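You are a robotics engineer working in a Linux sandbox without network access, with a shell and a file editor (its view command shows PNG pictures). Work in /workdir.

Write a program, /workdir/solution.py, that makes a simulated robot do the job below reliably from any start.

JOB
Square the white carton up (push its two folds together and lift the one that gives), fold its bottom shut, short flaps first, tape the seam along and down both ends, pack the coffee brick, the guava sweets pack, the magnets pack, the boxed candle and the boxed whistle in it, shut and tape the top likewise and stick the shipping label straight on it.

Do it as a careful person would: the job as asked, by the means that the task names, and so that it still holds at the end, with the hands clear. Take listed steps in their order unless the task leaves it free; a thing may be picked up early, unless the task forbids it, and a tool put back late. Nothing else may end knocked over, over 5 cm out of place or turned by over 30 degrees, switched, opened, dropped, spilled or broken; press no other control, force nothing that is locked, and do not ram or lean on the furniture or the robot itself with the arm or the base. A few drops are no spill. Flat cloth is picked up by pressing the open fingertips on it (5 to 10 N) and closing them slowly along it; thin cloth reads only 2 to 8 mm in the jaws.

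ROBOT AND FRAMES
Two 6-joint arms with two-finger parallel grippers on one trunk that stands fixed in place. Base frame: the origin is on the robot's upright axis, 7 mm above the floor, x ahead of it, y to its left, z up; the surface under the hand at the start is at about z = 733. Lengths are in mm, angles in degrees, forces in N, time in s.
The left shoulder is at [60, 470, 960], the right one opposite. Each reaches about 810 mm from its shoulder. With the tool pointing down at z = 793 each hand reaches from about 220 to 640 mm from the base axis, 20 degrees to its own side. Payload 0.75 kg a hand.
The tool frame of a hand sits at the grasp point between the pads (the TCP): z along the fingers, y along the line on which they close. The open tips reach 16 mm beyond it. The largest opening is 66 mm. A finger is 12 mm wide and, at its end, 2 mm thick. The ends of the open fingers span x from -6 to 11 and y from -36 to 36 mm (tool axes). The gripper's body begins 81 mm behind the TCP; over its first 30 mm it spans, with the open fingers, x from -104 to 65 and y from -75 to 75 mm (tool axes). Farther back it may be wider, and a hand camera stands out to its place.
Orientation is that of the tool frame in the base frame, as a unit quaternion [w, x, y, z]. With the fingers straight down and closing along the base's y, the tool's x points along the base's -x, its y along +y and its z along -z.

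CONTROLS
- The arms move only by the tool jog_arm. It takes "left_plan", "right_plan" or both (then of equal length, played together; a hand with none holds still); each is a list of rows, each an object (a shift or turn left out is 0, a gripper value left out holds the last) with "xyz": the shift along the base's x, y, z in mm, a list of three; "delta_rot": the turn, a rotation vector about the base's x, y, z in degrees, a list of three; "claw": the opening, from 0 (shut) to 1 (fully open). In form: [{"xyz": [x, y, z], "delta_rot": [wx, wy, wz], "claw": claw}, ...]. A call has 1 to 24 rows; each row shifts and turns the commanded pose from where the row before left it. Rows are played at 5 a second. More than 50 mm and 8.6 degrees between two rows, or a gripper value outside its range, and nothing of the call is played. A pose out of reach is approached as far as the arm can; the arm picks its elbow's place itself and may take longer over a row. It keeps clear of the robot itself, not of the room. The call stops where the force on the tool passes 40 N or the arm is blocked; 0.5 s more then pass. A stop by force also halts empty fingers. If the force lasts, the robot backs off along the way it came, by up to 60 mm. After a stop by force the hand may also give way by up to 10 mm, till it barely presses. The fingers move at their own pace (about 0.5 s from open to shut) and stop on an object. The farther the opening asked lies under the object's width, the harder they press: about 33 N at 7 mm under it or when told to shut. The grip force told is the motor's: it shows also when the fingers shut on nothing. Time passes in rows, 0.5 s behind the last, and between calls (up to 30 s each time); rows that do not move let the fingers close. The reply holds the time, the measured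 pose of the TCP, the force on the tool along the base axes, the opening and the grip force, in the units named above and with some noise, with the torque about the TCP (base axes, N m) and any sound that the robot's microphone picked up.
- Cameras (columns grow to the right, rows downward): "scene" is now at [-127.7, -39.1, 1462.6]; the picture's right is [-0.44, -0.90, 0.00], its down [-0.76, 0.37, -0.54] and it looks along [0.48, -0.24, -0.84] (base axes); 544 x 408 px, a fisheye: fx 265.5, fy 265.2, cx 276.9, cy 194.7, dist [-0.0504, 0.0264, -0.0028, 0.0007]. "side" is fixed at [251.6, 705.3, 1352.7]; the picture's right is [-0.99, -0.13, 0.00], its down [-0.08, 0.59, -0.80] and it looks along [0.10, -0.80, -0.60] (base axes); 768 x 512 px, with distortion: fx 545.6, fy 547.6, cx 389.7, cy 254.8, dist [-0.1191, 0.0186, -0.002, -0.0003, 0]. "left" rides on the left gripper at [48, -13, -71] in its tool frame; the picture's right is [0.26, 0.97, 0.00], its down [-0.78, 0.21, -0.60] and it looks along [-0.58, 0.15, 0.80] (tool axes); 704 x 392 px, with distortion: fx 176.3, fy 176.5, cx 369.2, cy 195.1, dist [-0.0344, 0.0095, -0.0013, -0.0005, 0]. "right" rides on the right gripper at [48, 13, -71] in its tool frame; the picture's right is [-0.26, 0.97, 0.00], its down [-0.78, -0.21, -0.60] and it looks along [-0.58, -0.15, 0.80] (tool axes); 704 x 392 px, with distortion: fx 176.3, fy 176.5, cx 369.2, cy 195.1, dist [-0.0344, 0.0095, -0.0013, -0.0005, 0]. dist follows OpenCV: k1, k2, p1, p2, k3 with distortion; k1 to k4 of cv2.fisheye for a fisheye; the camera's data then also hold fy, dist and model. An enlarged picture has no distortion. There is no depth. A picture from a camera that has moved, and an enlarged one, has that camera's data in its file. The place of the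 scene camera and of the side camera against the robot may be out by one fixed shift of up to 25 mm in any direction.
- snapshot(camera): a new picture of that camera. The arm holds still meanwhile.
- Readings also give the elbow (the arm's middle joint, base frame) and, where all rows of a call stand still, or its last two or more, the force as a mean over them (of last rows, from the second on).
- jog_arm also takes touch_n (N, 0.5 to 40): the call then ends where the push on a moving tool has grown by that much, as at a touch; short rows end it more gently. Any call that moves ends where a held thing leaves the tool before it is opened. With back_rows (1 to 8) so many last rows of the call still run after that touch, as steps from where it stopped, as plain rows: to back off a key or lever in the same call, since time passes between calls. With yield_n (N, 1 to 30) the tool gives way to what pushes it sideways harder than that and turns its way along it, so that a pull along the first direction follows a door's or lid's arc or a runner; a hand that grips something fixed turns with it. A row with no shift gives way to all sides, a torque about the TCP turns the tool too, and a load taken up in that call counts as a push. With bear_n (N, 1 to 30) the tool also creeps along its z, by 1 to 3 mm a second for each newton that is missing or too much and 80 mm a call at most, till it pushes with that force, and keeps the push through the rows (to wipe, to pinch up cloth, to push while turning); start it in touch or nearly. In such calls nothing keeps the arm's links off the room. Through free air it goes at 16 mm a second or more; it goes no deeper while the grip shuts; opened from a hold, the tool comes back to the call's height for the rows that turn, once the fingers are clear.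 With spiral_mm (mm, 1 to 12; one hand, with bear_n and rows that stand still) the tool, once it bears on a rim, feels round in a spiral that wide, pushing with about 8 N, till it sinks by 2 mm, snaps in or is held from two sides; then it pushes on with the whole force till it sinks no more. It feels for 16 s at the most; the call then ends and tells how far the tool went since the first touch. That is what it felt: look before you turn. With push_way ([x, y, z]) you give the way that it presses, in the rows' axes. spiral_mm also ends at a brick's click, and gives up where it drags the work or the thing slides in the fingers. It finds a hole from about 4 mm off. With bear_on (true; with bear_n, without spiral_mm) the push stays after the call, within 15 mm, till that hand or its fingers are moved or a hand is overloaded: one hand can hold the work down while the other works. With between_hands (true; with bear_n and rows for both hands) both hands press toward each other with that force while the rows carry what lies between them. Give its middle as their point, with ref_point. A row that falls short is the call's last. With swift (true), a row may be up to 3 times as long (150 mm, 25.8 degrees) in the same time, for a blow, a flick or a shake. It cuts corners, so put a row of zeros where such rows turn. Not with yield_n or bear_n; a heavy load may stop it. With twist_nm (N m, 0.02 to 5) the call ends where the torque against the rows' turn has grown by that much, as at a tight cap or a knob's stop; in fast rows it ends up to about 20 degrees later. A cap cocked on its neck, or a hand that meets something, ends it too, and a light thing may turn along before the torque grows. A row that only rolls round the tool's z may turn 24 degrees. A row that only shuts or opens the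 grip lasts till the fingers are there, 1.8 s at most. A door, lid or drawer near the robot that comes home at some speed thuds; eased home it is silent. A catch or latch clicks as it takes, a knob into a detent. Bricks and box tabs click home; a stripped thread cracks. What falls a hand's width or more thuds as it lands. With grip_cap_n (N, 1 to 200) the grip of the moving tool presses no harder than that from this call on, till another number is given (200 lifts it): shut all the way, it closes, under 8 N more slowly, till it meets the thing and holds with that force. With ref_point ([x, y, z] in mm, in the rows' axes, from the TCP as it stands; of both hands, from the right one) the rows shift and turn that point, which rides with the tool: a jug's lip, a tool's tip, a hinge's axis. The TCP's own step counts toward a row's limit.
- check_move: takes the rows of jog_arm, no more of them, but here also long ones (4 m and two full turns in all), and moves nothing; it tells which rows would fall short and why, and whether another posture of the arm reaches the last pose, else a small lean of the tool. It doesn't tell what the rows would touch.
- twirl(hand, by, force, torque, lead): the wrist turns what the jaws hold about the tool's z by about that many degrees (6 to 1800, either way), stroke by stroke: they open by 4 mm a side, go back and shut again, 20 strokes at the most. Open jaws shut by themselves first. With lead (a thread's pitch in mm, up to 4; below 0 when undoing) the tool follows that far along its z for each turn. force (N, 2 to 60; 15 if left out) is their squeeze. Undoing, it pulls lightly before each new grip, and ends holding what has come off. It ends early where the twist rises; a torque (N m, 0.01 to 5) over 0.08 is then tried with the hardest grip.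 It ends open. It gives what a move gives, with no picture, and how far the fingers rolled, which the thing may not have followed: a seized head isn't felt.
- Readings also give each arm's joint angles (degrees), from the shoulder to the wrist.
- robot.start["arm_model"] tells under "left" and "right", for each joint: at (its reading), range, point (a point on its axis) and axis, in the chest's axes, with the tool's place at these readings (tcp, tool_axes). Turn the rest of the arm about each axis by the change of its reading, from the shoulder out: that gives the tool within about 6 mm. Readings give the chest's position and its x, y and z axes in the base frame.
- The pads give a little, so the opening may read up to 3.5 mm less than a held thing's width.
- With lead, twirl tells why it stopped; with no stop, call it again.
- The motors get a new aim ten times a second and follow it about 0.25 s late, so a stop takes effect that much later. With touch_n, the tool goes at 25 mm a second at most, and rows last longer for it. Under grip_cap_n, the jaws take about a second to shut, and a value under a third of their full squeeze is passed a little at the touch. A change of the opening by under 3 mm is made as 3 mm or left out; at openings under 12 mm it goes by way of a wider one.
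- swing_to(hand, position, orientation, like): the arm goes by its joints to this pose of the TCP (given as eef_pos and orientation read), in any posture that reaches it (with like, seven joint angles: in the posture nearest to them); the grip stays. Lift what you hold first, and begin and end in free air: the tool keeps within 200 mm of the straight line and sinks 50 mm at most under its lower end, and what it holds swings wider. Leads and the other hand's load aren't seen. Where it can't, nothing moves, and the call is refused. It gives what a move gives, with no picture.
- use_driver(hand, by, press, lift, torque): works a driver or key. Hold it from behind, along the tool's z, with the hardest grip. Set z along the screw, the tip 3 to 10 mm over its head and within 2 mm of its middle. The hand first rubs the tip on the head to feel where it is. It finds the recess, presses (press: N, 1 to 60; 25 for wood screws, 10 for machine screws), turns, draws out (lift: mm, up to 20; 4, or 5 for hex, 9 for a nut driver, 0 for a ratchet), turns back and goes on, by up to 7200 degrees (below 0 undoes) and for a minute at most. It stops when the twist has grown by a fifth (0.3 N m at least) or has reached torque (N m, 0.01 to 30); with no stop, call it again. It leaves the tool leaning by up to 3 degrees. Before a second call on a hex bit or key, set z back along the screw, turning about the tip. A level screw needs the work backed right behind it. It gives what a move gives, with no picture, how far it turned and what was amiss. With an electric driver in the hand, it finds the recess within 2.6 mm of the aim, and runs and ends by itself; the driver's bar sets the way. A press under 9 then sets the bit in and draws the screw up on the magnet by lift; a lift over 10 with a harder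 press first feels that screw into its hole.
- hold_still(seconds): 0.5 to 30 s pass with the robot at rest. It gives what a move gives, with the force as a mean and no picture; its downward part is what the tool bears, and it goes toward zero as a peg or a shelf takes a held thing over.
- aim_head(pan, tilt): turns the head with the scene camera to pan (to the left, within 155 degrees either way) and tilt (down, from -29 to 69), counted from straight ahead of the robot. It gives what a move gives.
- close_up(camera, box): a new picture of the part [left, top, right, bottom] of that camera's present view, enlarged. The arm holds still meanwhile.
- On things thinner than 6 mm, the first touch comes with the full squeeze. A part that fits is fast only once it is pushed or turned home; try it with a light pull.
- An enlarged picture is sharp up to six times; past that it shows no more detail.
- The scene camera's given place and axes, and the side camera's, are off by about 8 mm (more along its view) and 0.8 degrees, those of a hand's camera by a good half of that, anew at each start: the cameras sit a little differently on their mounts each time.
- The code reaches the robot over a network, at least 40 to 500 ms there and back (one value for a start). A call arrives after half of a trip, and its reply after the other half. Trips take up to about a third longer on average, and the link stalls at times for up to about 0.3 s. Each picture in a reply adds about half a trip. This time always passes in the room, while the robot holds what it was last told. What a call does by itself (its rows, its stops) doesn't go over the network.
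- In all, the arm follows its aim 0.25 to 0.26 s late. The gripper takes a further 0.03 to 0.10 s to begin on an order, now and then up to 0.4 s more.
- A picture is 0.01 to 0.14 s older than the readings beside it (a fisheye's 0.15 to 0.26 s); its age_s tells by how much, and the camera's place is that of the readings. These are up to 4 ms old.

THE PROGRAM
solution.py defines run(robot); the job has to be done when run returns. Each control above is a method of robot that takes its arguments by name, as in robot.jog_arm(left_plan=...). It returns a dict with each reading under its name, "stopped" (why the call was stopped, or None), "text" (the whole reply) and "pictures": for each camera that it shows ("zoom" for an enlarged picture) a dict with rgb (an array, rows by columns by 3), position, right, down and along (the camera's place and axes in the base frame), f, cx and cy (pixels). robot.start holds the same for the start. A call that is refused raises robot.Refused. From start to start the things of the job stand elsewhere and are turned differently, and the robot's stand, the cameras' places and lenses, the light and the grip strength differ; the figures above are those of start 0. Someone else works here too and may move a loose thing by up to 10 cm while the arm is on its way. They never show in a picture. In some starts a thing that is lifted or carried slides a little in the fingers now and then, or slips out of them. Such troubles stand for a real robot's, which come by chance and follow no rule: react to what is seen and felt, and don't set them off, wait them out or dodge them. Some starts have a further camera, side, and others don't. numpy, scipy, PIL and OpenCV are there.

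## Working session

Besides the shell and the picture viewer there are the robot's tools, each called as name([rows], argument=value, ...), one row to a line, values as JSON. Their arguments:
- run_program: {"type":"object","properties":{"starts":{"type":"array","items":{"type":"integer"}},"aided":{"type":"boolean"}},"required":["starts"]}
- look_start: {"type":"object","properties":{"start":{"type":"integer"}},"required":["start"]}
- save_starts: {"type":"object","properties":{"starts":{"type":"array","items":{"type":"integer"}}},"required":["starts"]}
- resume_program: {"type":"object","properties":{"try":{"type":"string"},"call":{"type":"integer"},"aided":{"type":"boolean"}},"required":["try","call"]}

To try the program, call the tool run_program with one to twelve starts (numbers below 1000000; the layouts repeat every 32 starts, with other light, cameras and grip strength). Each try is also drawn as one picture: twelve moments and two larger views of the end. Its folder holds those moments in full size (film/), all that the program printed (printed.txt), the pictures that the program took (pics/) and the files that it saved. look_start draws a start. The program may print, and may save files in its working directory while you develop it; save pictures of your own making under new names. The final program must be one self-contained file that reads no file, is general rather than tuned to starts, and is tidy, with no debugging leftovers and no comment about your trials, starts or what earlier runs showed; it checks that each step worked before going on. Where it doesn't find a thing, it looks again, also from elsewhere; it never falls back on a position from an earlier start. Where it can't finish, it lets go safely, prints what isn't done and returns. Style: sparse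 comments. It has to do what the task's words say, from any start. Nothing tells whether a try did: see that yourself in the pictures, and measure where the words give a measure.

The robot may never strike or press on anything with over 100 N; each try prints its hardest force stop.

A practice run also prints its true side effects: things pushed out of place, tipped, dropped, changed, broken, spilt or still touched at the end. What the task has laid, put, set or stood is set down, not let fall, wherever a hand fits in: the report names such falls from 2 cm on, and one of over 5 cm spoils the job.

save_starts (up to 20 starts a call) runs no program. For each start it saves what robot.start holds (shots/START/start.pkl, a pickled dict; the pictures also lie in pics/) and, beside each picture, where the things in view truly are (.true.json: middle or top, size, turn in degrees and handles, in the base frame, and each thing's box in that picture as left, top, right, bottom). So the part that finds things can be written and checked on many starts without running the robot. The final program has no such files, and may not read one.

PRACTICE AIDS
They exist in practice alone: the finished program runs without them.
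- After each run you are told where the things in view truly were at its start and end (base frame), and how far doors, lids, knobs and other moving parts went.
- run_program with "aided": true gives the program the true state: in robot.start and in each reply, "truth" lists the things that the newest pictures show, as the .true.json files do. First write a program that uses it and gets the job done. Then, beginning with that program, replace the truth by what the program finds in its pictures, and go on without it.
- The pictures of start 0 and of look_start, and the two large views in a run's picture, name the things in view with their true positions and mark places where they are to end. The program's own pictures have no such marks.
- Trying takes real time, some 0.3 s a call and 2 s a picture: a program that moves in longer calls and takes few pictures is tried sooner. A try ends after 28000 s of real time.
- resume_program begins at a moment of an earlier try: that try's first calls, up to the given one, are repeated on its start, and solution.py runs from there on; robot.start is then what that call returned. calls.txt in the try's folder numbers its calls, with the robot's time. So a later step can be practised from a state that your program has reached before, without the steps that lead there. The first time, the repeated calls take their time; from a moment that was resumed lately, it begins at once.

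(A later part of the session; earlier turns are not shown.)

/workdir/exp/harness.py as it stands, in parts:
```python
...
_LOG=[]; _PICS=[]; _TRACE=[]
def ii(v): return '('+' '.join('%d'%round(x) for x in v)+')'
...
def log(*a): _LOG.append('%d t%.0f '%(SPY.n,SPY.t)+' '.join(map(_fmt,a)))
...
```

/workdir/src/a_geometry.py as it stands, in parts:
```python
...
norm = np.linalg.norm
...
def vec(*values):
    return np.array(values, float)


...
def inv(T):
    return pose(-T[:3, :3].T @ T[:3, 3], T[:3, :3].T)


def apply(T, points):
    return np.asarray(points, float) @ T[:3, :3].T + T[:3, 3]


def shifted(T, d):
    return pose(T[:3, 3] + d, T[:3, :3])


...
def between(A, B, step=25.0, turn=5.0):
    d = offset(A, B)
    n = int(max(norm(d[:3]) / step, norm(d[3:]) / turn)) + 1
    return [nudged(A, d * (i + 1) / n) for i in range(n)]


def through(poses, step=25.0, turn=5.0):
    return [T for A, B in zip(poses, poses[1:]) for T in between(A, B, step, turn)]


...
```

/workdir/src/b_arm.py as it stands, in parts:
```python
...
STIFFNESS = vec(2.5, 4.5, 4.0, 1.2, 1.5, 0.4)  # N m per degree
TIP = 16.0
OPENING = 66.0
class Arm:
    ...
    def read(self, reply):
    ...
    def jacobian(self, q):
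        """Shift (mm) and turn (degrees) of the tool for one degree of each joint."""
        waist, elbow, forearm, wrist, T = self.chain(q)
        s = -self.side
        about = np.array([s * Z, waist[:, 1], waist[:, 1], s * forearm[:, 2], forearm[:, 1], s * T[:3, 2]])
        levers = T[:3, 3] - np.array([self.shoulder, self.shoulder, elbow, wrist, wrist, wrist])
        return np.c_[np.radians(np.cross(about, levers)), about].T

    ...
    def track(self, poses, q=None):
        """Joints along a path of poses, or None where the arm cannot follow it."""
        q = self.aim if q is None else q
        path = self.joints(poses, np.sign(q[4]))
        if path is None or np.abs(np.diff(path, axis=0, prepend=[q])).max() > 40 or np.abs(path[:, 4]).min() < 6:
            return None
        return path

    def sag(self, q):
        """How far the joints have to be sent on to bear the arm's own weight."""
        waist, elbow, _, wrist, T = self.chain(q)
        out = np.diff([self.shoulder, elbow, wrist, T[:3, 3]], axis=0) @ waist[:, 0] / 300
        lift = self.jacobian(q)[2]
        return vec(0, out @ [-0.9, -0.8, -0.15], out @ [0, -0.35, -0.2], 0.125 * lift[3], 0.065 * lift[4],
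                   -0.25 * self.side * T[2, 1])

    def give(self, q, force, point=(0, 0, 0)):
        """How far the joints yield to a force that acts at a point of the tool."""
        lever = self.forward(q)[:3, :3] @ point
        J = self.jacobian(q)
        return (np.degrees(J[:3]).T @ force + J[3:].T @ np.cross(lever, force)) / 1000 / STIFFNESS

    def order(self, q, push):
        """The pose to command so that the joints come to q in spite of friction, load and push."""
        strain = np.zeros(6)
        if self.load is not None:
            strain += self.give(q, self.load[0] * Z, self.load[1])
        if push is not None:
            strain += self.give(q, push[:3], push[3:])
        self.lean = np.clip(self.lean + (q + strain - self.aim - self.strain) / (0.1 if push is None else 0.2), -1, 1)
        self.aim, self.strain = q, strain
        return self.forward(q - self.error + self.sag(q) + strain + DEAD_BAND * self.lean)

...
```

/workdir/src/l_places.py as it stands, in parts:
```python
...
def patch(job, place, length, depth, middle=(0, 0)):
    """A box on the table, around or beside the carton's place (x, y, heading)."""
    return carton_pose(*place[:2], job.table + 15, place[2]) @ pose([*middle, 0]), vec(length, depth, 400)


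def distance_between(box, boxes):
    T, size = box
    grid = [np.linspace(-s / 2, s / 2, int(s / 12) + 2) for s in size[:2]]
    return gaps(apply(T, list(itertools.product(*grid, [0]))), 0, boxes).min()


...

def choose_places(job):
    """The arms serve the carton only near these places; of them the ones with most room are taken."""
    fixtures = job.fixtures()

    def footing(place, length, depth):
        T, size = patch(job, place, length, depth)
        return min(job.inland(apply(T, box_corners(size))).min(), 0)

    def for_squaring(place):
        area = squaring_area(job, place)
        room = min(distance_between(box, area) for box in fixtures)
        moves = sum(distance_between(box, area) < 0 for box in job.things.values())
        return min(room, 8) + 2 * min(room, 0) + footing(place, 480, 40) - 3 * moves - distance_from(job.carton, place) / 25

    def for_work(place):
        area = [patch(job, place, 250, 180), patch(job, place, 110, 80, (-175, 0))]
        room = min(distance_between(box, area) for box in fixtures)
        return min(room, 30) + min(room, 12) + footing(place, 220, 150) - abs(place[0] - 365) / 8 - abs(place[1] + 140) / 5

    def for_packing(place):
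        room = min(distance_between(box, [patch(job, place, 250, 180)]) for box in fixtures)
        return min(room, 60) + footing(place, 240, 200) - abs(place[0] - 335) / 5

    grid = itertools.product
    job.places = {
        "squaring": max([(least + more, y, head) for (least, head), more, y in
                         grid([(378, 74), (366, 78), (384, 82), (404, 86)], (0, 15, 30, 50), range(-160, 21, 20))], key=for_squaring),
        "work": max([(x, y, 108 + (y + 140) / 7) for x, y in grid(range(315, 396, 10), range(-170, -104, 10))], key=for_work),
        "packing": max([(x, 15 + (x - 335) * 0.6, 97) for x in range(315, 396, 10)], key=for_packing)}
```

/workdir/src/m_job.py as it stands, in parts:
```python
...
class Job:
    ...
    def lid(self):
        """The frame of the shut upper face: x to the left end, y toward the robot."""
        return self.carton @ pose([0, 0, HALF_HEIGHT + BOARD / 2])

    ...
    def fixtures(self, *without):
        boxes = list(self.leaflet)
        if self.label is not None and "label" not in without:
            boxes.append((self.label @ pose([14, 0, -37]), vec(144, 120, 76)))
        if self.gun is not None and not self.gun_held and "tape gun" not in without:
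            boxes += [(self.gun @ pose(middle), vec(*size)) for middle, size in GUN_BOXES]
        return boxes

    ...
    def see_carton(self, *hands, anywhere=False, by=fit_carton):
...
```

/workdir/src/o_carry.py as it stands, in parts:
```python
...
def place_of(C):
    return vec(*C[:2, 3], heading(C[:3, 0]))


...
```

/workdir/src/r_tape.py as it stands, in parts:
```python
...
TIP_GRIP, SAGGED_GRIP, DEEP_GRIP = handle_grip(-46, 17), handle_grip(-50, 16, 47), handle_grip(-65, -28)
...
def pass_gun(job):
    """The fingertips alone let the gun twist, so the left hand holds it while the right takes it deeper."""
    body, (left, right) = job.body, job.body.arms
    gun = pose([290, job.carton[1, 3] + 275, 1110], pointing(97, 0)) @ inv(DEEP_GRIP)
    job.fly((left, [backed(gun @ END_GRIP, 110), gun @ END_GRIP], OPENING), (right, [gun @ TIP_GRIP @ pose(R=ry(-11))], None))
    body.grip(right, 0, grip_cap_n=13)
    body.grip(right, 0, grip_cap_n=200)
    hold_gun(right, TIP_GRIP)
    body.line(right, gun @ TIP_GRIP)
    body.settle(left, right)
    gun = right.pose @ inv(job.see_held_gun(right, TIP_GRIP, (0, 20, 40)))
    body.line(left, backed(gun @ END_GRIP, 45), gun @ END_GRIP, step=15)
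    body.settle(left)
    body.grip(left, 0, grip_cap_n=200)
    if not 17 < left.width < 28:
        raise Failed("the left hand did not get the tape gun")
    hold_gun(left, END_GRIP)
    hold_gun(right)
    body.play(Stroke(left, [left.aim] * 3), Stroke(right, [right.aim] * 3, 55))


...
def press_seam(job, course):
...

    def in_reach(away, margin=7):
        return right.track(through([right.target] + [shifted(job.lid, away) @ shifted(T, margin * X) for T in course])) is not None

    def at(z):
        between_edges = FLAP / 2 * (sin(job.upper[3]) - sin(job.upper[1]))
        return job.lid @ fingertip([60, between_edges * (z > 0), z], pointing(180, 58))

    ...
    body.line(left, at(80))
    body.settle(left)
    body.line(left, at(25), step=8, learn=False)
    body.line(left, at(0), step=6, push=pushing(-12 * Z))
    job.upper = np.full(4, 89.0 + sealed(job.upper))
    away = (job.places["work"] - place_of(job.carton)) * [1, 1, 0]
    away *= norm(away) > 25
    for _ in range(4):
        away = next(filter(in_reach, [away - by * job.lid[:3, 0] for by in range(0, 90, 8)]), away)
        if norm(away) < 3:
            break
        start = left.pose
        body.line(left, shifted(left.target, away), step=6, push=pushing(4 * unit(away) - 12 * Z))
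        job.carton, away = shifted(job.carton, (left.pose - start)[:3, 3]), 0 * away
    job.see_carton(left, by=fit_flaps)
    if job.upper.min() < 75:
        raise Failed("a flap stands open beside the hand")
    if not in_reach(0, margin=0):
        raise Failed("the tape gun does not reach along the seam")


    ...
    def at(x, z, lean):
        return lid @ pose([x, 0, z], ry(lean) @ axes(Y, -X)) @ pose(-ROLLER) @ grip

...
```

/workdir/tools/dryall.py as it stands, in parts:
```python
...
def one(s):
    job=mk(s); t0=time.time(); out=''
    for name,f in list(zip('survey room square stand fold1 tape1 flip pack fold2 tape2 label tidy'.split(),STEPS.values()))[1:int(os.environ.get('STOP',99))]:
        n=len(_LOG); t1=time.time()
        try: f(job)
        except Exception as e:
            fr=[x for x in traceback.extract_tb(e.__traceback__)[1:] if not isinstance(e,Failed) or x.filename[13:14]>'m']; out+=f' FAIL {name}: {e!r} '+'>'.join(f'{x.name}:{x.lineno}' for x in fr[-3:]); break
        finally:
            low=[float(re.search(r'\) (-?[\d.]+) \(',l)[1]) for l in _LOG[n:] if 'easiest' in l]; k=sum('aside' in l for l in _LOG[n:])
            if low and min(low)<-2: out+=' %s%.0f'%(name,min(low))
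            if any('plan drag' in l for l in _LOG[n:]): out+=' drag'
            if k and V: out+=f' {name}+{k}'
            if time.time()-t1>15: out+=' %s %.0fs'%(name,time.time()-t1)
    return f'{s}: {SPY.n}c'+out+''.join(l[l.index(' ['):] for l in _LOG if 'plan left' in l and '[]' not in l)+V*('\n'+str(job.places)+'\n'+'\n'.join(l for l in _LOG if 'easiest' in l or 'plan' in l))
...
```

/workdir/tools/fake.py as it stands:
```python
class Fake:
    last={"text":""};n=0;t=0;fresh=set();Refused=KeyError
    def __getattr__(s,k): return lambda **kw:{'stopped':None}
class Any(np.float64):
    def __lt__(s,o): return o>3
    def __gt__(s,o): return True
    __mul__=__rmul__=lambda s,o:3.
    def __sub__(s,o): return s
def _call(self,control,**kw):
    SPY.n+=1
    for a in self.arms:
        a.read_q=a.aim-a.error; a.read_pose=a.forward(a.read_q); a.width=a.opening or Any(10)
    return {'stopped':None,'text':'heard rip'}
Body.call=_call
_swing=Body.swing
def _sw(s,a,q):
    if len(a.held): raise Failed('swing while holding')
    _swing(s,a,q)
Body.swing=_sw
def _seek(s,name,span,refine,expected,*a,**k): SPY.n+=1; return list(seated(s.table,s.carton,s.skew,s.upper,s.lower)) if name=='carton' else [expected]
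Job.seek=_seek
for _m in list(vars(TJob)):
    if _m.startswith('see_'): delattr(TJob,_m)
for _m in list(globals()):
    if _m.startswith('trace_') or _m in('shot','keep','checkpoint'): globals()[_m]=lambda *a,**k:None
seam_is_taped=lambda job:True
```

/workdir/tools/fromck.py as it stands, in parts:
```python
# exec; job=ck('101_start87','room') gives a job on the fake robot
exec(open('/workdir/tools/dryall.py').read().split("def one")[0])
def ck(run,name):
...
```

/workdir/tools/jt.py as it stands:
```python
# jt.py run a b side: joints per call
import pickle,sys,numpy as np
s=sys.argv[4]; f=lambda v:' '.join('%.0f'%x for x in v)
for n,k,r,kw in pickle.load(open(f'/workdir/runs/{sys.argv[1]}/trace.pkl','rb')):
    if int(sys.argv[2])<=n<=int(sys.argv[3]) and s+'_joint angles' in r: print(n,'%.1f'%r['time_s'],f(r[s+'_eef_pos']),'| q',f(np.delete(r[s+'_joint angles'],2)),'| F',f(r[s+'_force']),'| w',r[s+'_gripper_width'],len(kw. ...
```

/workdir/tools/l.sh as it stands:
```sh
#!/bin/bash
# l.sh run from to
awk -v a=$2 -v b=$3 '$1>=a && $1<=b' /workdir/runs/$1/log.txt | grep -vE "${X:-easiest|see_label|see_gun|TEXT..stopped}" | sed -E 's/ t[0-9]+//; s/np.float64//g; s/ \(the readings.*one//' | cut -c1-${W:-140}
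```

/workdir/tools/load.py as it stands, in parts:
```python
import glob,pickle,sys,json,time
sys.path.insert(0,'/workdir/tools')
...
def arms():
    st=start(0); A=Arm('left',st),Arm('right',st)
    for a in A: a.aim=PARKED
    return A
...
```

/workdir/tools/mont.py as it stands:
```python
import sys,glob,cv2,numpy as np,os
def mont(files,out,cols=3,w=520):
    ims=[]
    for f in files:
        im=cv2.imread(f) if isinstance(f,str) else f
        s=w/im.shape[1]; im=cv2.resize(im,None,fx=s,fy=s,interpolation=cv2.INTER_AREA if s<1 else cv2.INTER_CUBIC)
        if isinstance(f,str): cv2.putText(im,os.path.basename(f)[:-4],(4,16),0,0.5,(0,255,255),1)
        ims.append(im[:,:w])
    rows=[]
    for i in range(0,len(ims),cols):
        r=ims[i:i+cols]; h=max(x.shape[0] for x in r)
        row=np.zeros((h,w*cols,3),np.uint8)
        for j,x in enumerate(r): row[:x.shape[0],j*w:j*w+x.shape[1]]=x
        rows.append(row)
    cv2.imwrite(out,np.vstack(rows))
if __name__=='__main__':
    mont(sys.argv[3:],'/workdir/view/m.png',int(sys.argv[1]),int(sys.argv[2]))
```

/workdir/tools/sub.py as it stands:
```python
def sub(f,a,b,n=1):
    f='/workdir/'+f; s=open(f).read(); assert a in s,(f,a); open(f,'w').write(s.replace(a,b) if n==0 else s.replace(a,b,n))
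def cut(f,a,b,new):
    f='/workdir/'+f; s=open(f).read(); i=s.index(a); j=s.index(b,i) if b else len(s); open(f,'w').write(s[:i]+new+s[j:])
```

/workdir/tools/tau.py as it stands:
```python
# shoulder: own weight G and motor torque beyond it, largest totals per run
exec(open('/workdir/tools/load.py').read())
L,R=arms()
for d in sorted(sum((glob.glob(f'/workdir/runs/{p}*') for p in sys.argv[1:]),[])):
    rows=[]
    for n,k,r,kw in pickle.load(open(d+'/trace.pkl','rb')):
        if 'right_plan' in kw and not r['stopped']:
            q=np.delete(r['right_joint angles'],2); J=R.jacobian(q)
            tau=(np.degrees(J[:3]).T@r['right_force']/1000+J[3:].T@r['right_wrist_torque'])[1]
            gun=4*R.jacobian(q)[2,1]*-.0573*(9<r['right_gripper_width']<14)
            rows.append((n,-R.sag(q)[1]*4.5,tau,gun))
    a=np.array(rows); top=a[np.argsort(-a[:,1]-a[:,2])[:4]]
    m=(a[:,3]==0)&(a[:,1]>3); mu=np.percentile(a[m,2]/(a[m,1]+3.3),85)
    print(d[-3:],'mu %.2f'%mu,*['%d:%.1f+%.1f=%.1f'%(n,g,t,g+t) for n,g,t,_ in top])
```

```bash
cd /workdir; cat > tools/tau2.py <<'EOF'
exec(open('/workdir/tools/load.py').read())
L,R=arms()
def M(q,grip=DEEP_GRIP): return -4.5*(R.sag(q)+R.give(q,4*Z,apply(inv(grip),[20,-5,25])))[1]
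for q in (46,56,95,-69),(58.6,37.9,94,-100),(50.6,46.6,95,-69),(51.2,58.5,95,-69): print(q,'%.2f'%M(vec(55,*q,-135)))
for d in sorted(sum((glob.glob(f'/workdir/runs/{p}*') for p in sys.argv[1:]),[])):
    rows=[]; last=None; L_=open(d+'/log.txt').read()
    deep=[int(x) for x in re.findall(r'(?m)^(\d+) t\d+ deep',L_)]
    for n,k,r,kw in pickle.load(open(d+'/trace.pkl','rb')):
        if 'right_plan' in kw and any(-22<n-x<55 for x in deep) and r['right_gripper_force']>15:
            q=np.delete(r['right_joint angles'],2); J=R.jacobian(q)
            tau=(np.degrees(J[:3]).T@r['right_force']/1000+J[3:].T@r['right_wrist_torque'])[1]-R.sag(q)[1]*4.5
            m=M(q,DEEP_GRIP if r['right_gripper_width']<19 else TIP_GRIP); rel=min((n-x for x in deep),key=abs)
            if last is not None: rows.append((rel,m,last[0],q[1]-last[1],tau))
            last=m,q[1]
        elif 'right_plan' in kw: last=None
    a=np.array(rows); up=a[(a[:,3]<-1.5)&(a[:,0]>5)]; b=up[up[:,2].argmax()]
    print(d[-3:],'max M %.2f@%d'%(a[:,1].max(),a[a[:,1].argmax(),0]),'handover %.2f'%a[a[:,0]<5,1].max(),'lifted from %.2f@%d'%(b[2],b[0]),end='; ')
EOF
sed -i 's/^import glob,pickle,sys,json,time/import glob,pickle,sys,json,time,re/' tools/load.py; python3 tools/tau2.py 115 110
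```

```text
(46, 56, 95, -69) 9.24
(58.6, 37.9, 94, -100) 9.30
(50.6, 46.6, 95, -69) 9.56
(51.2, 58.5, 95, -69) 9.27
t90 max M 9.29@50 handover 8.58 lifted from 9.01@45; t91 max M 9.66@40 handover 8.79 lifted from 9.53@44; t92 max M 9.64@40 handover 8.90 lifted from 9.45@45; t93 max M 9.48@36 handover 8.73 lifted from 9.38@42; t94 max M 9.73@36 handover 8.80 lifted from 9.58@41; t95 max M 9.73@39 handover 8.83 lifted from 9.57@44; t96 max M 9.52@33 handover 8.92 lifted from 9.41@37; t97 max M 9.25@40 handover 8.73 lifted from 9.14@44; t98 max M 9.72@41 handover 8.89 lifted from 9.51@47; t99 max M 9.70@39 handover 9.35 lifted from 9.46@46; 100 max M 9.80@38 handover 9.30 lifted from 9.69@42; 101 max M 9.87@41 handover 9.02 lifted from 9.69@47; 102 max M 9.45@34 handover 8.65 lifted from 9.25@40; 103 max M 9.74@37 handover 9.39 lifted from 9.61@41; 104 max M 9.68@40 handover 8.86 lifted from 9.54@44; 106 max M 9.75@39 handover 9.20 lifted from 4.78@21; 113 max M 9.76@39 handover 8.93 lifted from 9.63@43; 119 max M 9.69@36 handover 9.13 lifted from 9.56@40; 123 max M 9.80@39 handover 8.83 lifted from 9.57@45; 137 max M 9.45@39 handover 9.04 lifted from 9.25@45; 
```

```bash
cd /workdir && python3 - <<'EOF'
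exec(open('tools/sub.py').read())
f='src/b_arm.py'
sub(f,'''    def order(self, q, push):''','''    def burden(self, q):
        """The moment (N m) of the arm and its load about the shoulder."""
        return -STIFFNESS[1] * (self.sag(q) + self.give(q, self.load[0] * Z, self.load[1]))[1]

    def order(self, q, push):''')
sub(f,'''TIP = 16.0''','''SAFE_BURDEN = 9.1
TIP = 16.0''')
f='src/r_tape.py'
sub(f,"job.carton[1, 3] + 275","min(job.carton[1, 3], -130) + 275")
cut(f,"    def in_reach(away, margin=7):","    def at(z):",'''    def burden(away, margin=7):
        path = right.track(through([right.target] + [shifted(job.lid, away) @ shifted(T, margin * X) for T in course]))
        return np.inf if path is None else max(right.burden(path[-1]), SAFE_BURDEN)

    def cost(away):
        room = min(distance_between(box, taping_area(job, place_of(job.carton) + away)) for box in job.fixtures())
        beyond_left = left.track(between(left.target, shifted(left.target, away + 30 * Z))) is None
        return burden(away) + max(10 - room, 0) / 20 + beyond_left + norm(away) / 400

''')
sub(f,"away = next(filter(in_reach, [away - by * job.lid[:3, 0] for by in range(0, 90, 8)]), away)","away = min((away - by * job.lid[:3, 0] for by in range(0, 90, 8)), key=cost)")
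sub(f,"if not in_reach(0, margin=0):","if burden(0, margin=0) == np.inf:")
f='src/l_places.py'
sub(f,'''def choose_places''','''def taping_area(job, place):
    return [patch(job, place, 250, 180), patch(job, place, 110, 80, (-175, 0))]


def choose_places''')
sub(f,'''        area = [patch(job, place, 250, 180), patch(job, place, 110, 80, (-175, 0))]
        room = min(distance_between(box, area) for box in fixtures)''','''        room = min(distance_between(box, taping_area(job, place)) for box in fixtures)''')
f='src/r_tape.py'
sub(f,'''    job.see_carton(left, by=fit_flaps)
    if job.upper.min() < 75''','''    job.see_carton(left, by=fit_flaps)
    log("slid", ii(place_of(job.carton) - job.places["work"]), burden(0, 0))
    if job.upper.min() < 75''')
EOF
grep -n "def between" -A5 src/a_geometry.py; cat src/o_carry.py | sed -n 1,200p
```

```text
118:def between(A, B, step=25.0, turn=5.0):
119-    d = offset(A, B)
120-    n = int(max(norm(d[:3]) / step, norm(d[3:]) / turn)) + 1
121-    return [nudged(A, d * (i + 1) / n) for i in range(n)]
122-
123-
# ---------------------------------------------------------------- moving the carton

LYING, STANDING, UPRIGHT = HALF_WIDTH + BOARD / 2, HALF_HEIGHT + FLAP, HALF_HEIGHT + BOARD / 2


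def carton_pose(x, y, z, head, roll=0):
    return pose([x, y, z], rz(head) @ rx(roll))


def place_of(C):
    return vec(*C[:2, 3], heading(C[:3, 0]))


def moved_to(C, place):
    return pose([*place[:2], C[2, 3]], rz(place[2] - heading(C[:3, 0])) @ C[:3, :3])


def distance_from(C, place):
    return norm(offset(C, moved_to(C, place)) * [1, 1, 0, 0, 0, 4])


def wall_grip(C, side, spot, turn, off=0):
    """Both fingertips on an end wall. They hold only when the fingers are nearly square to it."""
    R = C[:3, :3] @ rx(turn) @ axes(-side * X, -side * Y)
    return fingertip(apply(C, [side * (HALF_LENGTH + BOARD + off), *spot]), R @ ry(-9 * R[2, 0]))


def carry_course(table, start, goal):
    height = table + 215 if start[4] != goal[4] else goal[2] + 20
    corners = [start, [*start[:2], height, *start[3:]], [*goal[:2], height, *goal[3:]], goal + 15 * np.eye(5)[2], goal]
    course = [start]
    for a, b, pace in zip(corners, np.array(corners[1:]), (1, 1.4, 1, 0.25)):
        course += list(np.linspace(a, b, int(max(norm((b - a)[:3]) / 16, norm((b - a)[3:]) / 5) / pace) + 2)[1:])
    return [carton_pose(*state) for state in course]


def carry(job, goal, spot, opening):
    """Lifts the carton by its end walls and sets it down at goal (x, y, z, heading, roll)."""
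    body, C = job.body, job.carton

    def plan():
        return carry_course(job.table, vec(*C[:3, 3], heading(C[:3, 0]), 90 * round(C[2, 1])), vec(*goal))

    def both(poses, offs=None):
        body.play(*[stroke(a, [wall_grip(T, a.side, spot, turns[a], off) for T in poses for off in offs or [0]],
                           push=None if offs else [pushing(-11 * a.side * T[:3, 0]) for T in poses]) for a in body.arms], learn=False)

    course, turns, entries = plan(), {}, []
    for arm in body.arms:
        def way(turn):
            return [wall_grip(C, arm.side, spot, turn, 30)] + [wall_grip(T, arm.side, spot, turn) for T in course[::-3][::-1]]
        (turns[arm],), q = easiest(arm, way, [range(0, 360, 15)], job.room("carton"), opening)
        entries.append((arm, q, opening))
    job.fly(*entries)
    C = job.see_carton()
    course = plan()
    both([C], (30, 30))
    body.settle(*body.arms, within=2.5)
    both([C], (24, 18, 12, 8, 4, 0))
    both([C] + course)
    job.carton = course[-1]
    both(course[-1:], (0, 5, 12, 20, 30))
    if lying(job.see_carton(anywhere=True, by=search_carton)) != lying(course[-1]):
        raise Failed("the carton did not turn with the hands")


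def lift_carton(job, place):
    """Sets the carton on end; if it lies, with its creased flap up."""
    x, y, head = place
    if lying(job.carton):
        carry(job, [x, y, job.table + STANDING, head - 2, -180 * job.lower.any()], (4, 0), OPENING)
    else:
        carry(job, [x, y, job.carton[2, 3], head, 0], (0, 10), 50)


def turn_over(job):
    x, y, head = job.places["packing"]
    if not lying(job.carton) and not job.lower.any():
        bring(job, slide_carton, job.places["work"], 50)
        carry(job, [x, y, job.table + LYING, head, -90], (-40, 5), 50)
    if lying(job.carton):
        bring(job, slide_carton, job.places["packing"], 70)
        carry(job, [x + 10, y, job.table + (STANDING if job.lower.any() else UPRIGHT), head, -180], (-40, -26), 50)
    if not job.lower.any():
        raise Failed("the carton does not stand on its bottom")


def rim_pinch(side, lean, turn, height=0):
    """The fingers on either face of an upright long flap, from above and clear of the short one."""
    along = min(100, HALF_LENGTH - 30 * sin(lean) / cos(lean))
    return fingertip([side * along, side * HALF_WIDTH, STANDING - 24 + height], ry(side * lean) @ rz(turn) @ DOWN)


def drag_open_carton(job, place):
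    body, C = job.body, job.carton
    holds, entries = {}, []
    for arm in body.arms:
        def way(*hold):
            pinch = rim_pinch(arm.side, *hold)
            return from_above(C @ pinch, 50) + from_above(moved_to(C, place) @ pinch, 55)[::-1]
        hold, q = easiest(arm, way, [(15, 30, 45, 58), (0, 180)], job.room("carton"), 50)
        holds[arm] = partial(rim_pinch, arm.side, *hold)
        entries.append((arm, q, 50))
    job.fly(*entries)
    C = job.see_carton()
    course = [C] + between(C, moved_to(C, place), 8, 1.5)
    body.lines(*[(a, C @ holds[a]()) for a in body.arms], step=12)
    body.play(*[Stroke(a, [a.aim] * 4, 0) for a in body.arms], learn=False, grip_cap_n=200)
    if min(a.width for a in body.arms) < 1:
        raise Failed("a hand missed the carton's flap")
    body.play(*[stroke(a, [T @ holds[a]() for T in course]) for a in body.arms], learn=False)
    job.carton = course[-1]
    body.play(*[Stroke(a, [a.aim] * 3, 50) for a in body.arms], learn=False)
    body.lines(*[(a, job.carton @ holds[a](55)) for a in body.arms], step=15)


def press_and_slide(body, ways, force):
    """Each arm's way leads down onto a thing, along the table and up again."""
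    body.play(*[stroke(a, between(a.target, shifted(w[1], 15 * Z), 12) + through(from_above(w[1], 15), 4)) for a, w in ways.items()], learn=False)
    body.play(*[Stroke(a, [a.aim] * 2, push=pushing(-force * Z)) for a in ways])
    goals = {a: nudged(a.pose, offset(w[1], w[2])) for a, w in ways.items()}
    for _ in range(4):
        short = {a: offset(a.pose, goals[a]) * [1, 1, 0, 0, 0, 1] for a in ways}
        rows = int(max(map(norm, short.values())) / 7 + 0.5)
        paths = {a: a.track([nudged(a.target, short[a] * k) for k in np.linspace(0, 1, rows + 1)]) for a in ways}
        if not rows or any(path is None for path in paths.values()):
            break
        body.play(*[Stroke(a, paths[a], push=pushing(-force * Z)) for a in ways])
    body.lines(*[(a, w[3]) for a, w in ways.items()])


def slide_carton(job, place):
    """The hands press on the flat or the shut carton and take it along. It takes both to turn it."""
    body, C = job.body, job.carton
    flat, boxes = job.skew > 45, job.room("carton")[1:]
    top = job.table + 10 if flat else C[2, 3] + (LYING if lying(C) else UPRIGHT)
    force, half, turns, rise = (12, 170, range(0, 360, 45), 45) if flat else (10 + 6 * job.lower.any(), 100, (0, 180), 85)

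    def way(goal, along, turn, lean):
        press = fingertip([along, 0, 0], rz(turn) @ ry(lean) @ DOWN)
        start, end = [carton_pose(*at[:2], top, at[2]) @ press for at in (place_of(C), goal)]
        return from_above(start, rise) + from_above(end, rise)[::-1]

    def ways_for(arm, goal, spots):
        return [(score - abs(choice[1] - spots[0]) / 15, arm, choice, q)
                for score, choice, q in ranked(arm, way, ([goal], spots, turns, (-10, 10)), boxes, OPENING)]

    def worth(ways):
        spheres = [arm_spheres(arm, q, OPENING) for _, arm, _, q in ways]
        return min([way[0] for way in ways] + [gap_between(*pair)[0] - 15 for pair in itertools.combinations(spheres, 2)], default=-99)

    def turning_to(x, y, _):
        return itertools.product(*[ways_for(a, (x, y, place[2]), a.side * half * vec(0.8, 1)) for a in body.arms])

    def shifting_to(x, y, _):
        return ([way] for a in body.arms for way in ways_for(a, (x, y, here[2]), (0, -40, 40, -80, 80)))

    def plans():
        if abs(place[2] - here[2]) > 2:
            yield turning_to(*place)
        if abs(place[2] - here[2]) > 5 and not flat:
            yield turning_to(*here)
            yield shifting_to(job.places["work"][0] - 10, -70, 0)
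        yield shifting_to(*place)

    here = place_of(C)
    ways = next((ways for ways in (max(plan, key=worth, default=[]) for plan in plans()) if worth(ways) > -16 + 7 * len(ways)), None)
    if not ways:
        raise Failed("no hand reaches to slide the carton")
    log("plan slide", [(w[1].name, round(w[0]), w[2]) for w in ways])
    entries = {arm: q for _, arm, _, q in ways}
    job.fly(*[(a, entries.get(a, PARKED), OPENING) for a in body.arms])
    C = job.see_carton()
    body.lines(*[(arm, way(*choice)[0]) for _, arm, choice, _ in ways])
    body.settle(*entries, within=2.5)
    press_and_slide(body, {arm: way(*choice) for _, arm, choice, _ in ways}, force)
    job.carton = moved_to(C, ways[0][2][0])


def bring(job, move, place, within):
    for _ in range(4):
        if distance_from(job.carton, place) <= within:
            return
        move(job, place)
        job.see_carton(anywhere=True)
    if distance_from(job.carton, place) > 2 * within:
        raise Failed("the carton does not come to its place")
```

```bash
cd /workdir && python3 - <<'EOF'
exec(open('tools/sub.py').read())
sub('tools/dryall.py',"            if k and V:","            if os.environ.get('SHOW'): out+=''.join(' '+l.split(os.environ['SHOW'])[1].strip() for l in _LOG[n:] if os.environ['SHOW'] in l)\n            if k and V:")
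EOF
(SHOW=slid python3 tools/dryall.py $(seq 1024 1055) > /tmp/d1.txt 2>&1 &); W=220 tools/l.sh 115_start137 205 240 | grep -v see_thing; python3 tools/mont.py 2 700 runs/115_start137/o_0229_* runs/115_start137/o_0317_*
```

```text
208 see_held_gun 81/99 roller err (1 3 0) slid (0 0 3 1 16 0) 21.70
216 see_held_gun 87/105 roller err (3 1 -2) slid (1 -2 1 0 0 0) 21.70
222 deep 11.20 (5 8 0)
229 see_carton 23/107! FAILED
229 TROUBLE the carton is not to be seen tape_seam:2664>lay_tape:2166>press_seam:2118>see_carton:1399
233 see_carton 25/89! FAILED
239 see_carton 31/108! 95/97 at (319 -129 129) err (1 0 1 0) skew 4 (90 44 89 47) W88 B[89? 89 46 47] T[0? 0? 0? 1?]
```

View /workdir/view/m.png

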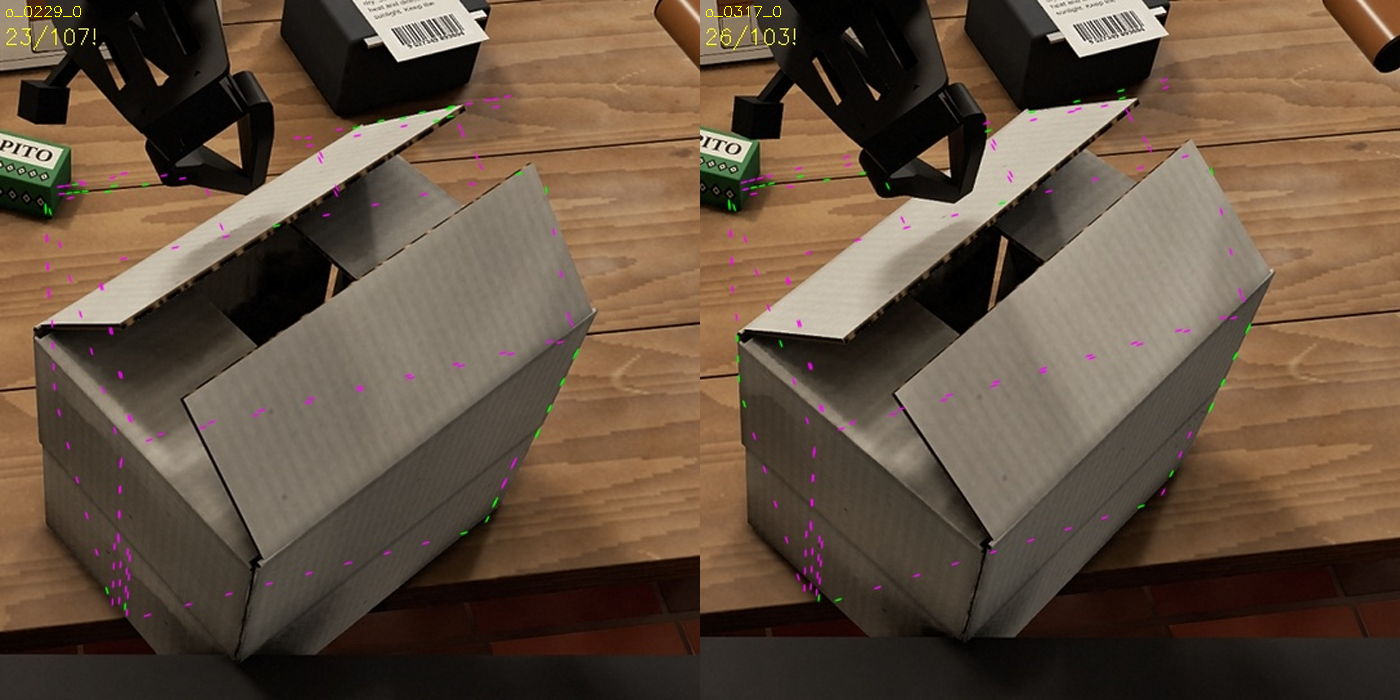

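```bash
cd /workdir && python3 - <<'EOF'
import pickle,numpy as np
f=lambda v:' '.join('%.0f'%x for x in v)
for n,k,r,kw in pickle.load(open('/workdir/runs/115_start137/trace.pkl','rb')):
    if 196<=n<=228 and 'right_eef_pos' in r:
        T={t['name']:t for t in r.get('truth') or []}; g=T.get('red tape gun'); c=T.get('white carton')
        print(n,'R',f(r['right_eef_pos']),'L',f(r['left_eef_pos']),'| gun',g and (f(g['centre']),g['tilt']),'| carton',c and (f(c['centre']),c['yaw']))
EOF
cat src/e_room.py
```

```text
196 R 589 -498 775 L 344 -72 1056 | gun ('627 -464 779', 4) | carton None
197 R 590 -498 996 L 344 -72 1056 | gun ('633 -471 970', 35) | carton None
198 R 548 -484 1331 L 284 191 1163 | gun ('605 -489 1318', 135) | carton None
199 R 367 -128 1232 L 281 212 1166 | gun ('404 -139 1197', 96) | carton None
200 R 287 98 1094 L 281 212 1166 | gun ('310 89 1048', 84) | carton None
201 R 287 98 1095 L 281 212 1166 | gun ('310 89 1048', 85) | carton None
202 R 288 98 1094 L 281 212 1166 | gun ('310 89 1047', 85) | carton None
203 R 292 100 1084 L 281 212 1166 | gun ('314 82 1039', 73) | carton None
204 R 293 100 1087 L 282 211 1166 | gun ('316 82 1042', 73) | carton None
205 R 293 100 1091 L 282 212 1165 | gun ('316 82 1046', 74) | carton None
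206 R 293 99 1092 L 282 212 1165 | gun ('316 82 1047', 74) | carton None
207 R 292 99 1092 L 282 212 1165 | gun ('315 81 1047', 74) | carton None
209 R 292 99 1092 L 294 125 1158 | gun ('314 82 1047', 74) | carton None
210 R 292 99 1092 L 295 125 1158 | gun ('314 82 1047', 74) | carton None
211 R 292 99 1092 L 295 124 1160 | gun ('314 82 1047', 74) | carton None
212 R 292 99 1092 L 295 124 1160 | gun ('314 82 1047', 74) | carton None
213 R 292 99 1092 L 295 124 1159 | gun ('314 82 1047', 74) | carton None
214 R 291 99 1092 L 295 124 1159 | gun ('314 82 1047', 74) | carton None
215 R 291 97 1091 L 294 125 1161 | gun ('313 82 1050', 74) | carton None
217 R 286 152 1110 L 294 125 1161 | gun ('312 84 1049', 75) | carton None
218 R 286 152 1110 L 294 125 1161 | gun ('312 84 1049', 75) | carton None
219 R 287 153 1107 L 294 125 1161 | gun ('312 84 1049', 75) | carton None
220 R 288 152 1106 L 294 125 1161 | gun ('312 84 1049', 75) | carton None
221 R 287 150 1095 L 294 125 1161 | gun ('312 84 1049', 75) | carton None
222 R 285 150 1095 L 295 125 1161 | gun ('313 84 1049', 75) | carton None
223 R 286 150 1096 L 295 126 1159 | gun ('313 84 1050', 75) | carton None
224 R 286 150 1096 L 284 202 1142 | gun ('313 84 1050', 75) | carton None
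225 R 174 -229 1560 L 284 202 1142 | gun ('190 -202 1485', 144) | carton None
226 R 498 -383 1221 L 284 202 1142 | gun ('449 -403 1156', 91) | carton None
227 R 498 -383 1221 L 311 -6 1067 | gun ('449 -403 1156', 91) | carton None
228 R 498 -383 1221 L 346 -71 1051 | gun ('449 -403 1156', 91) | carton None
# ---------------------------------------------------------------- shapes and free paths

FINGER = np.array([(3.3 - 3.3 * k + s * (2.5 + 13.5 * k), 1 + 15 * k, 14 - 64 * k, 2.2 + 8.3 * k)
                   for k in (0, 0.1, 0.22, 0.38, 0.56, 0.77, 1) for s in (-1, 1)] + [(-9, 17, -68, 12), (9, 17, -68, 12)])
PALM = np.array([(0, y, -90, 19) for y in (-62, -38, -13, 13, 38, 62)]
                + [(-12, 0, -115, 33), (-52, 0, -128, 18), (-89, 0, -119, 30), (0, 0, -160, 36), (0, 0, -200, 40)])
LENS = np.array([(53, -13, -85, 13), (32, -8, -88, 9)])
PLATFORM = (pose([-70, 0, 803]), vec(500, 1400, 60))
ARM_BASES = [(pose([60, y, 873]), vec(180, 180, 80)) for y in (-470, 470)]


def arm_spheres(arm, q, width, bare=False):
    """Centres and radii of spheres that cover the arm, its hand and what it holds, for each row of joints."""
    _, elbow, _, wrist, T = arm.chain(np.atleast_2d(q))
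    finger = FINGER + [0, width / 2, 0, 0]
    hand = np.vstack([finger, finger * [1, -1, 1, 1], PALM, LENS * [1, arm.side, 1, 1], Arm.held if bare else arm.held])
    links = np.r_[np.linspace(wrist, elbow, 8)[1:], np.linspace(elbow, arm.shoulder, 6)[1:4]].swapaxes(0, 1)
    centres = hand[:, :3] @ T[:, :3, :3].swapaxes(1, 2) + T[:, None, :3, 3]
    return np.hstack([centres, links]), np.r_[hand[:, 3], [38] * 4, [50] * 6]


def gaps(centres, radii, boxes):
    """Distance of each sphere from the nearest box (pose, size), as far as it matters."""
    points, least = centres.reshape(-1, 3), np.full(centres.size // 3, 110.0)
    for T, size in boxes:
        near = ((points - T[:3, 3]) ** 2) @ np.ones(3) < (norm(size) / 2 + 110) ** 2
        d = np.abs(T[:3, :3].T @ (points[near] - T[:3, 3]).T) - size[:, None] / 2
        least[near] = np.minimum(least[near], norm(np.maximum(d, 0), axis=0) + np.minimum(d.max(0), 0))
    return least.reshape(centres.shape[:-1]) - radii


def lowest(boxes):
    return min(apply(T, box_corners(size))[:, 2].min() for T, size in boxes)


def gap_between(a, b):
    """The least distance of two sets of spheres, row by row."""
    squares = (a[0] ** 2).sum(2)[:, :, None] + (b[0] ** 2).sum(2)[:, None] - 2 * a[0] @ b[0].swapaxes(1, 2)
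    return (np.sqrt(np.abs(squares)) - a[1][:, None] - b[1]).min((1, 2))


HALF_LENGTH, HALF_WIDTH, HALF_HEIGHT, FLAP, BOARD = 122.0, 87.0, 50.5, 86.5, 4.0


def hinge(k, end=1, skew=0):
    """Frame of a flap's hinge in the carton's (x along, z to the upper end): x out of the wall, z along the unfolded flap.

    Flaps 0 and 2 are the short ones. The carton is square at a skew of 0 and flat at 88."""
    if k % 2:
        wall = pose((2 - k) * (rz(-skew) @ vec(0, HALF_WIDTH - 2, 0) + 2 * Y), rz(90 * k))
    else:
        wall = pose((1 - k) * HALF_LENGTH * X, rz(90 * k - skew))
    return wall @ pose(R=rx(90 - 90 * end)) @ pose((HALF_HEIGHT if k % 2 else HALF_HEIGHT - BOARD) * Z)


def carton_boxes(C, upper=(0, 0, 0, 0), lower=(0, 0, 0, 0), skew=0):
    boxes = []
    for k in range(4):
        span = 2 * (HALF_LENGTH if k % 2 else HALF_WIDTH)
        top = hinge(k, 1, skew)
        boxes.append((C @ top @ pose(-top[2, 3] * Z), vec(BOARD, span + BOARD, 2 * top[2, 3])))
        for end, folds in ((1, upper), (-1, lower)):
            boxes.append((C @ hinge(k, end, skew) @ pose(R=ry(-folds[k])) @ pose(FLAP / 2 * Z), vec(BOARD, span - 10, FLAP)))
    return boxes


def pointing(head, pitch, roll=0):
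    """Tool axes for fingers that point along a heading and down by a pitch; unrolled, the small camera is below."""
    return rz(head) @ ry(90 + pitch) @ rz(roll)


def fingertip(point, R, y=0.0):
    return pose(point, R) @ pose([-3.3, -y, -TIP])


def backed(T, by):
    return T @ pose([0, 0, -by])


def from_above(T, height):
    return [shifted(T, height * Z), T]


def joint_distance(a, b):
    return norm((a - b) * vec(1.3, 1.3, 1.2, 0.8, 0.8, 0.7), axis=-1)


def free_path(arm, goal, boxes, other, width, margin=25.0):
    """Corners of a path by the joints that keeps clear of the boxes and of the other arm's spheres."""

    def clearance(q):
        spheres = arm_spheres(arm, q, width)
        return np.minimum(gaps(*spheres, boxes).min(1), gap_between(spheres, other) - 20)

    def clear(a, b):
        line = np.array(joint_line(a, b, 2))
        needed = np.minimum(margin, np.min([c - 3 + joint_distance(line, end) for end, c in ends], 0))
        return all(np.all(clearance(line[::k]) > needed[::k]) for k in (8, 1))

    def near(q):
        if random.random() < 0.5:
            return q + random.normal(size=6) * vec(15, 12, 15, 30, 25, 30) + random.random() * (PARKED - q) * [0.5, 1, 1, 0, 0, 0]
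        T = arm.forward(q)
        away = random.uniform(0, 130) * Z - random.uniform(0, 110) * T[:3, 2] + random.normal(size=3) * 12
        path = arm.track(between(T, shifted(T, away)), q)
        return q if path is None else path[-1]

    def straightened(path):
        corners = [path[0]]
        while len(path) > 1:
            path = path[next(i for i in range(len(path) - 1, 0, -1) if i == 1 or clear(path[0], path[i])):]
            corners.append(path[0])
        return np.array(corners)

    random = np.random.default_rng(0)
    ends = [(q, clearance(q)) for q in (arm.aim, goal)]
    if clear(arm.aim, goal):
        return [goal]
    trees, paths = ([[arm.aim]], [[goal]]), []
    for k in range(600):
        mine, theirs = trees[k % 2], trees[1 - k % 2]
        path = mine[random.integers(len(mine))]
        q = near(path[-1])
        if arm.allows(q) and max(q[4] * np.sign(end[4]) for end, _ in ends) > 20 and clear(path[-1], q):
            mine.append(path + [q])
            nearest = sorted(theirs, key=lambda p: joint_distance(p[-1], q))[:3]
            paths += [straightened((mine[-1] + rest[::-1])[::1 - 2 * (k % 2)]) for rest in nearest if clear(q, rest[-1])][:1]
        if len(paths) > (7 if len(arm.held) else 1):
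            break
    return list(min(paths, key=lambda p: joint_distance(p[1:], p[:-1]).sum())[1:]) if paths else None


def travel(body, boxes, *goals):
    """Takes arms to (arm, joints, opening) through free air, together where they do not meet."""
    for order in (goals, goals[::-1]):
        at = {a: (a.aim, a.width) for a in body.arms}
        strokes = []
        for arm, goal, width in order:
            widest = max(arm.width, width or 0)
            corners = free_path(arm, goal, boxes, arm_spheres(body.other(arm), *at[body.other(arm)]), widest)
            if corners is None:
                break
            rows = [q for a, b in zip([arm.aim] + corners, corners) for q in joint_line(a, b, 4.5 if arm.load else 6.5) + [b]]
            late = np.linspace(-1, 2, len(rows)) > 0
            strokes.append(Stroke(arm, rows, None if width is None else np.where(late, width, arm.opening)))
            at[arm] = goal, widest
        else:
            break
    else:
        raise Failed("no free way for the " + " and ".join(g[0].name for g in goals) + " arm")
    flips = any(s.arm.aim[4] * q[4] < 0 for s in strokes for q in s.joints)
    if len(strokes) == 2 and not flips and all(
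            gap_between(*[arm_spheres(s.arm, s.joints[min(i, len(s.joints) - 1)], OPENING) for s in strokes])[0] > 50
            for i in range(max(len(s.joints) for s in strokes))):
        body.play(*strokes)
        return
    for s in strokes:
        bends = [np.sign(q[4]) * (abs(q[4]) > 14 or q is s.joints[-1]) for q in s.joints]
        for bend, rows in itertools.groupby(range(len(bends)), bends.__getitem__):
            rows = list(rows)
            if bend * s.arm.aim[4] < 0:
                body.swing(s.arm, s.joints[rows[0]])
            if bend:
                body.play(Stroke(s.arm, [s.joints[i] for i in rows], None if s.widths is None else s.widths[rows]))


def entry(arm, poses):
    """Joints at the first of these poses from which the arm can follow them all, or None."""
    path = [poses[0]] + through(poses)
    tracks = [np.array(t) for t in (arm.track(path, q) for q in arm.postures(poses[0])) if t is not None]

    def cost(t):
        return joint_distance(t[0], arm.aim) + 20 * max(0, np.abs(t[:, [3, 5]]).max() - 155)

    return min(tracks, key=cost)[0] if tracks else None


def ease(arm, joints, boxes, width, others=(), touching=()):
    """Scores a path: clear of boxes, the other arm's spheres, the joints' limits and the straight wrist.

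    The fingertips may meet the `touching` boxes."""
    some = joints[np.unique(np.linspace(0, len(joints) - 1, 9).astype(int))]
    centres, radii = arm_spheres(arm, some, width)
    clear = min(15, gaps(centres, radii, boxes).min(), gaps(centres[:, radii > 8], radii[radii > 8], touching).min(),
                *[gap_between((centres, radii), other).min() - 5 for other in others])
    if gaps(centres, radii, [PLATFORM]).min() < 30:  # the robot keeps off its platform by the motors' readings
        clear = min(clear, gaps(*arm_spheres(arm, some - arm.error, width, bare=True), [PLATFORM]).min() + 2)
    read = joints - arm.error
    room = np.minimum(read - JOINT_MIN - [0, 0, 5, 0, 0, 0], JOINT_MAX - read).min()
    straight = np.abs(joints[:, 4]).min()
    return (clear + 0.6 * min(room - 12, 0) + 0.6 * min(straight - 22, 0) - 3 * (joints[0, 4] * arm.aim[4] < 0)
            - 0.01 * joint_distance(joints[0], arm.aim))


def ranked(arm, plan, choices, *surroundings, **more):
    """Score, arguments and first joints of each way to follow the poses that plan() gives, the easiest first."""
    found = []
    for choice in itertools.product(*choices):
        poses = plan(*choice)
        for q in arm.postures(poses[0]):
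            joints = arm.track([poses[0]] + through(poses, 50, 12), q)
            if joints is not None:
                found.append((ease(arm, joints, *surroundings, **more), choice, q))
    return sorted(found, key=lambda f: -f[0])


def easiest(arm, plan, choices, *surroundings, enough=np.inf):
    """Of ways that are easy enough, the one with the smallest arguments is taken."""
    found = ranked(arm, plan, choices, *surroundings)
    if not found:
        raise Failed(f"the {arm.name} arm does not reach")
    score, choice, q = max(found, key=lambda way: (min(way[0], enough), -norm(way[1])))
    log("easiest", arm.name, choice, score, ii(q), worst(arm, arm.track(plan(*choice)[:1] + through(plan(*choice), 50, 12), q), *surroundings[:2]))
    return choice, q
```

```bash
cd /workdir && python3 - <<'EOF'
import pickle,numpy as np
last=None
for n,k,r,kw in pickle.load(open('/workdir/runs/115_start137/trace.pkl','rb')):
    if 180<=n<=230 and k in('snapshot','close_up'):
        T={t['name']:t for t in r.get('truth') or []}
        print(n,[(a[13:],t['centre']) for a,t in T.items() if a.endswith(('left wall','left bottom flap'))])
EOF
W=230 tools/l.sh 115_start137 655 680 | grep -v see_thing; cat /tmp/d1.txt
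```

```text
180 [('left bottom flap', [343.0, -59.0, 933.0]), ('left wall', [332.0, -17.0, 885.0])]
181 [('left bottom flap', [343.0, -59.0, 933.0]), ('left wall', [332.0, -17.0, 885.0])]
183 [('left bottom flap', [343.0, -59.0, 933.0]), ('left wall', [332.0, -17.0, 885.0])]
186 [('left bottom flap', [343.0, -59.0, 933.0]), ('left wall', [332.0, -17.0, 885.0])]
187 [('left bottom flap', [343.0, -59.0, 933.0]), ('left wall', [332.0, -17.0, 885.0])]
208 [('left bottom flap', [268.0, -69.0, 933.0]), ('left wall', [242.0, -35.0, 885.0])]
216 [('left bottom flap', [268.0, -69.0, 933.0]), ('left wall', [242.0, -35.0, 885.0])]
229 [('left bottom flap', [268.0, -69.0, 933.0]), ('left wall', [242.0, -35.0, 885.0])]
656 boxed whistle  in K (-41 36 -29) want (-40 33 -20) yaw 7.10 tilt 0 e (0 0 -4 0 0 0) 53.50 carton (-6 0 -1)
659 CHECKPOINT pack real 1896
662 see_carton 66/81 at (360 23 97) err (6 -1 0 1) skew -1 (0 1 1 1) W88 B[90? 90 90? 90?] T[1 0 0 6]
668 see_carton 65/71 at (367 -139 108) err (4 0 0 0) skew -1 (0 1 0 0) W88 B[90 90? 90? 90?] T[1 -1 0 4]
670 see_carton 85/96 at (367 -140 108) err (3 0 0 1) skew -1 (0 1 -1 1) W88 B[90 90 90? 90?] T[1 -1 0 4]
671 TEXT ['stopped in row 13 (left hand): the force on the tool passed its limit at 43 N']
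671 TROUBLE a move was stopped in row 13 (left hand): the force on the tool passed its limit at 43 N shut_flaps:2646>fold_flaps:1882>crease_short_flaps:1850>move:328
677 see_carton 71/82 at (381 -150 109) err (3 -1 0 1) skew -1 (1 1 0 1) W88 B[90? 90 90? 90?] T[2 2 0 4]
680 see_carton 79/90 at (381 -150 109) err (3 0 0 1) skew -1 (1 1 0 1) W88 B[90? 90? 90? 90?] T[2? 2 0? 4]
1024: 252c e [('left', 14, ((366, -120, 78), np.float64(136.0), 225, -10)), ('right', 14, ((366, -120, 78), np.float64(-136.0), 315, 10))] (11 -38 -2) 9.10 FAIL pack: KeyError('pictures') shows_colour:178>look:63>close_up:295; 1025: 229c e [('left', 14, ((366, -60, 78), np.float64(136.0), 225, -10)), ('right', 14, ((366, -60, 78), np.float64(-136.0), 315, 10))] (5 -24 -2) 9.10 FAIL pack: KeyError('pictures') shows_colour:178>look:63>close_up:295; 
```

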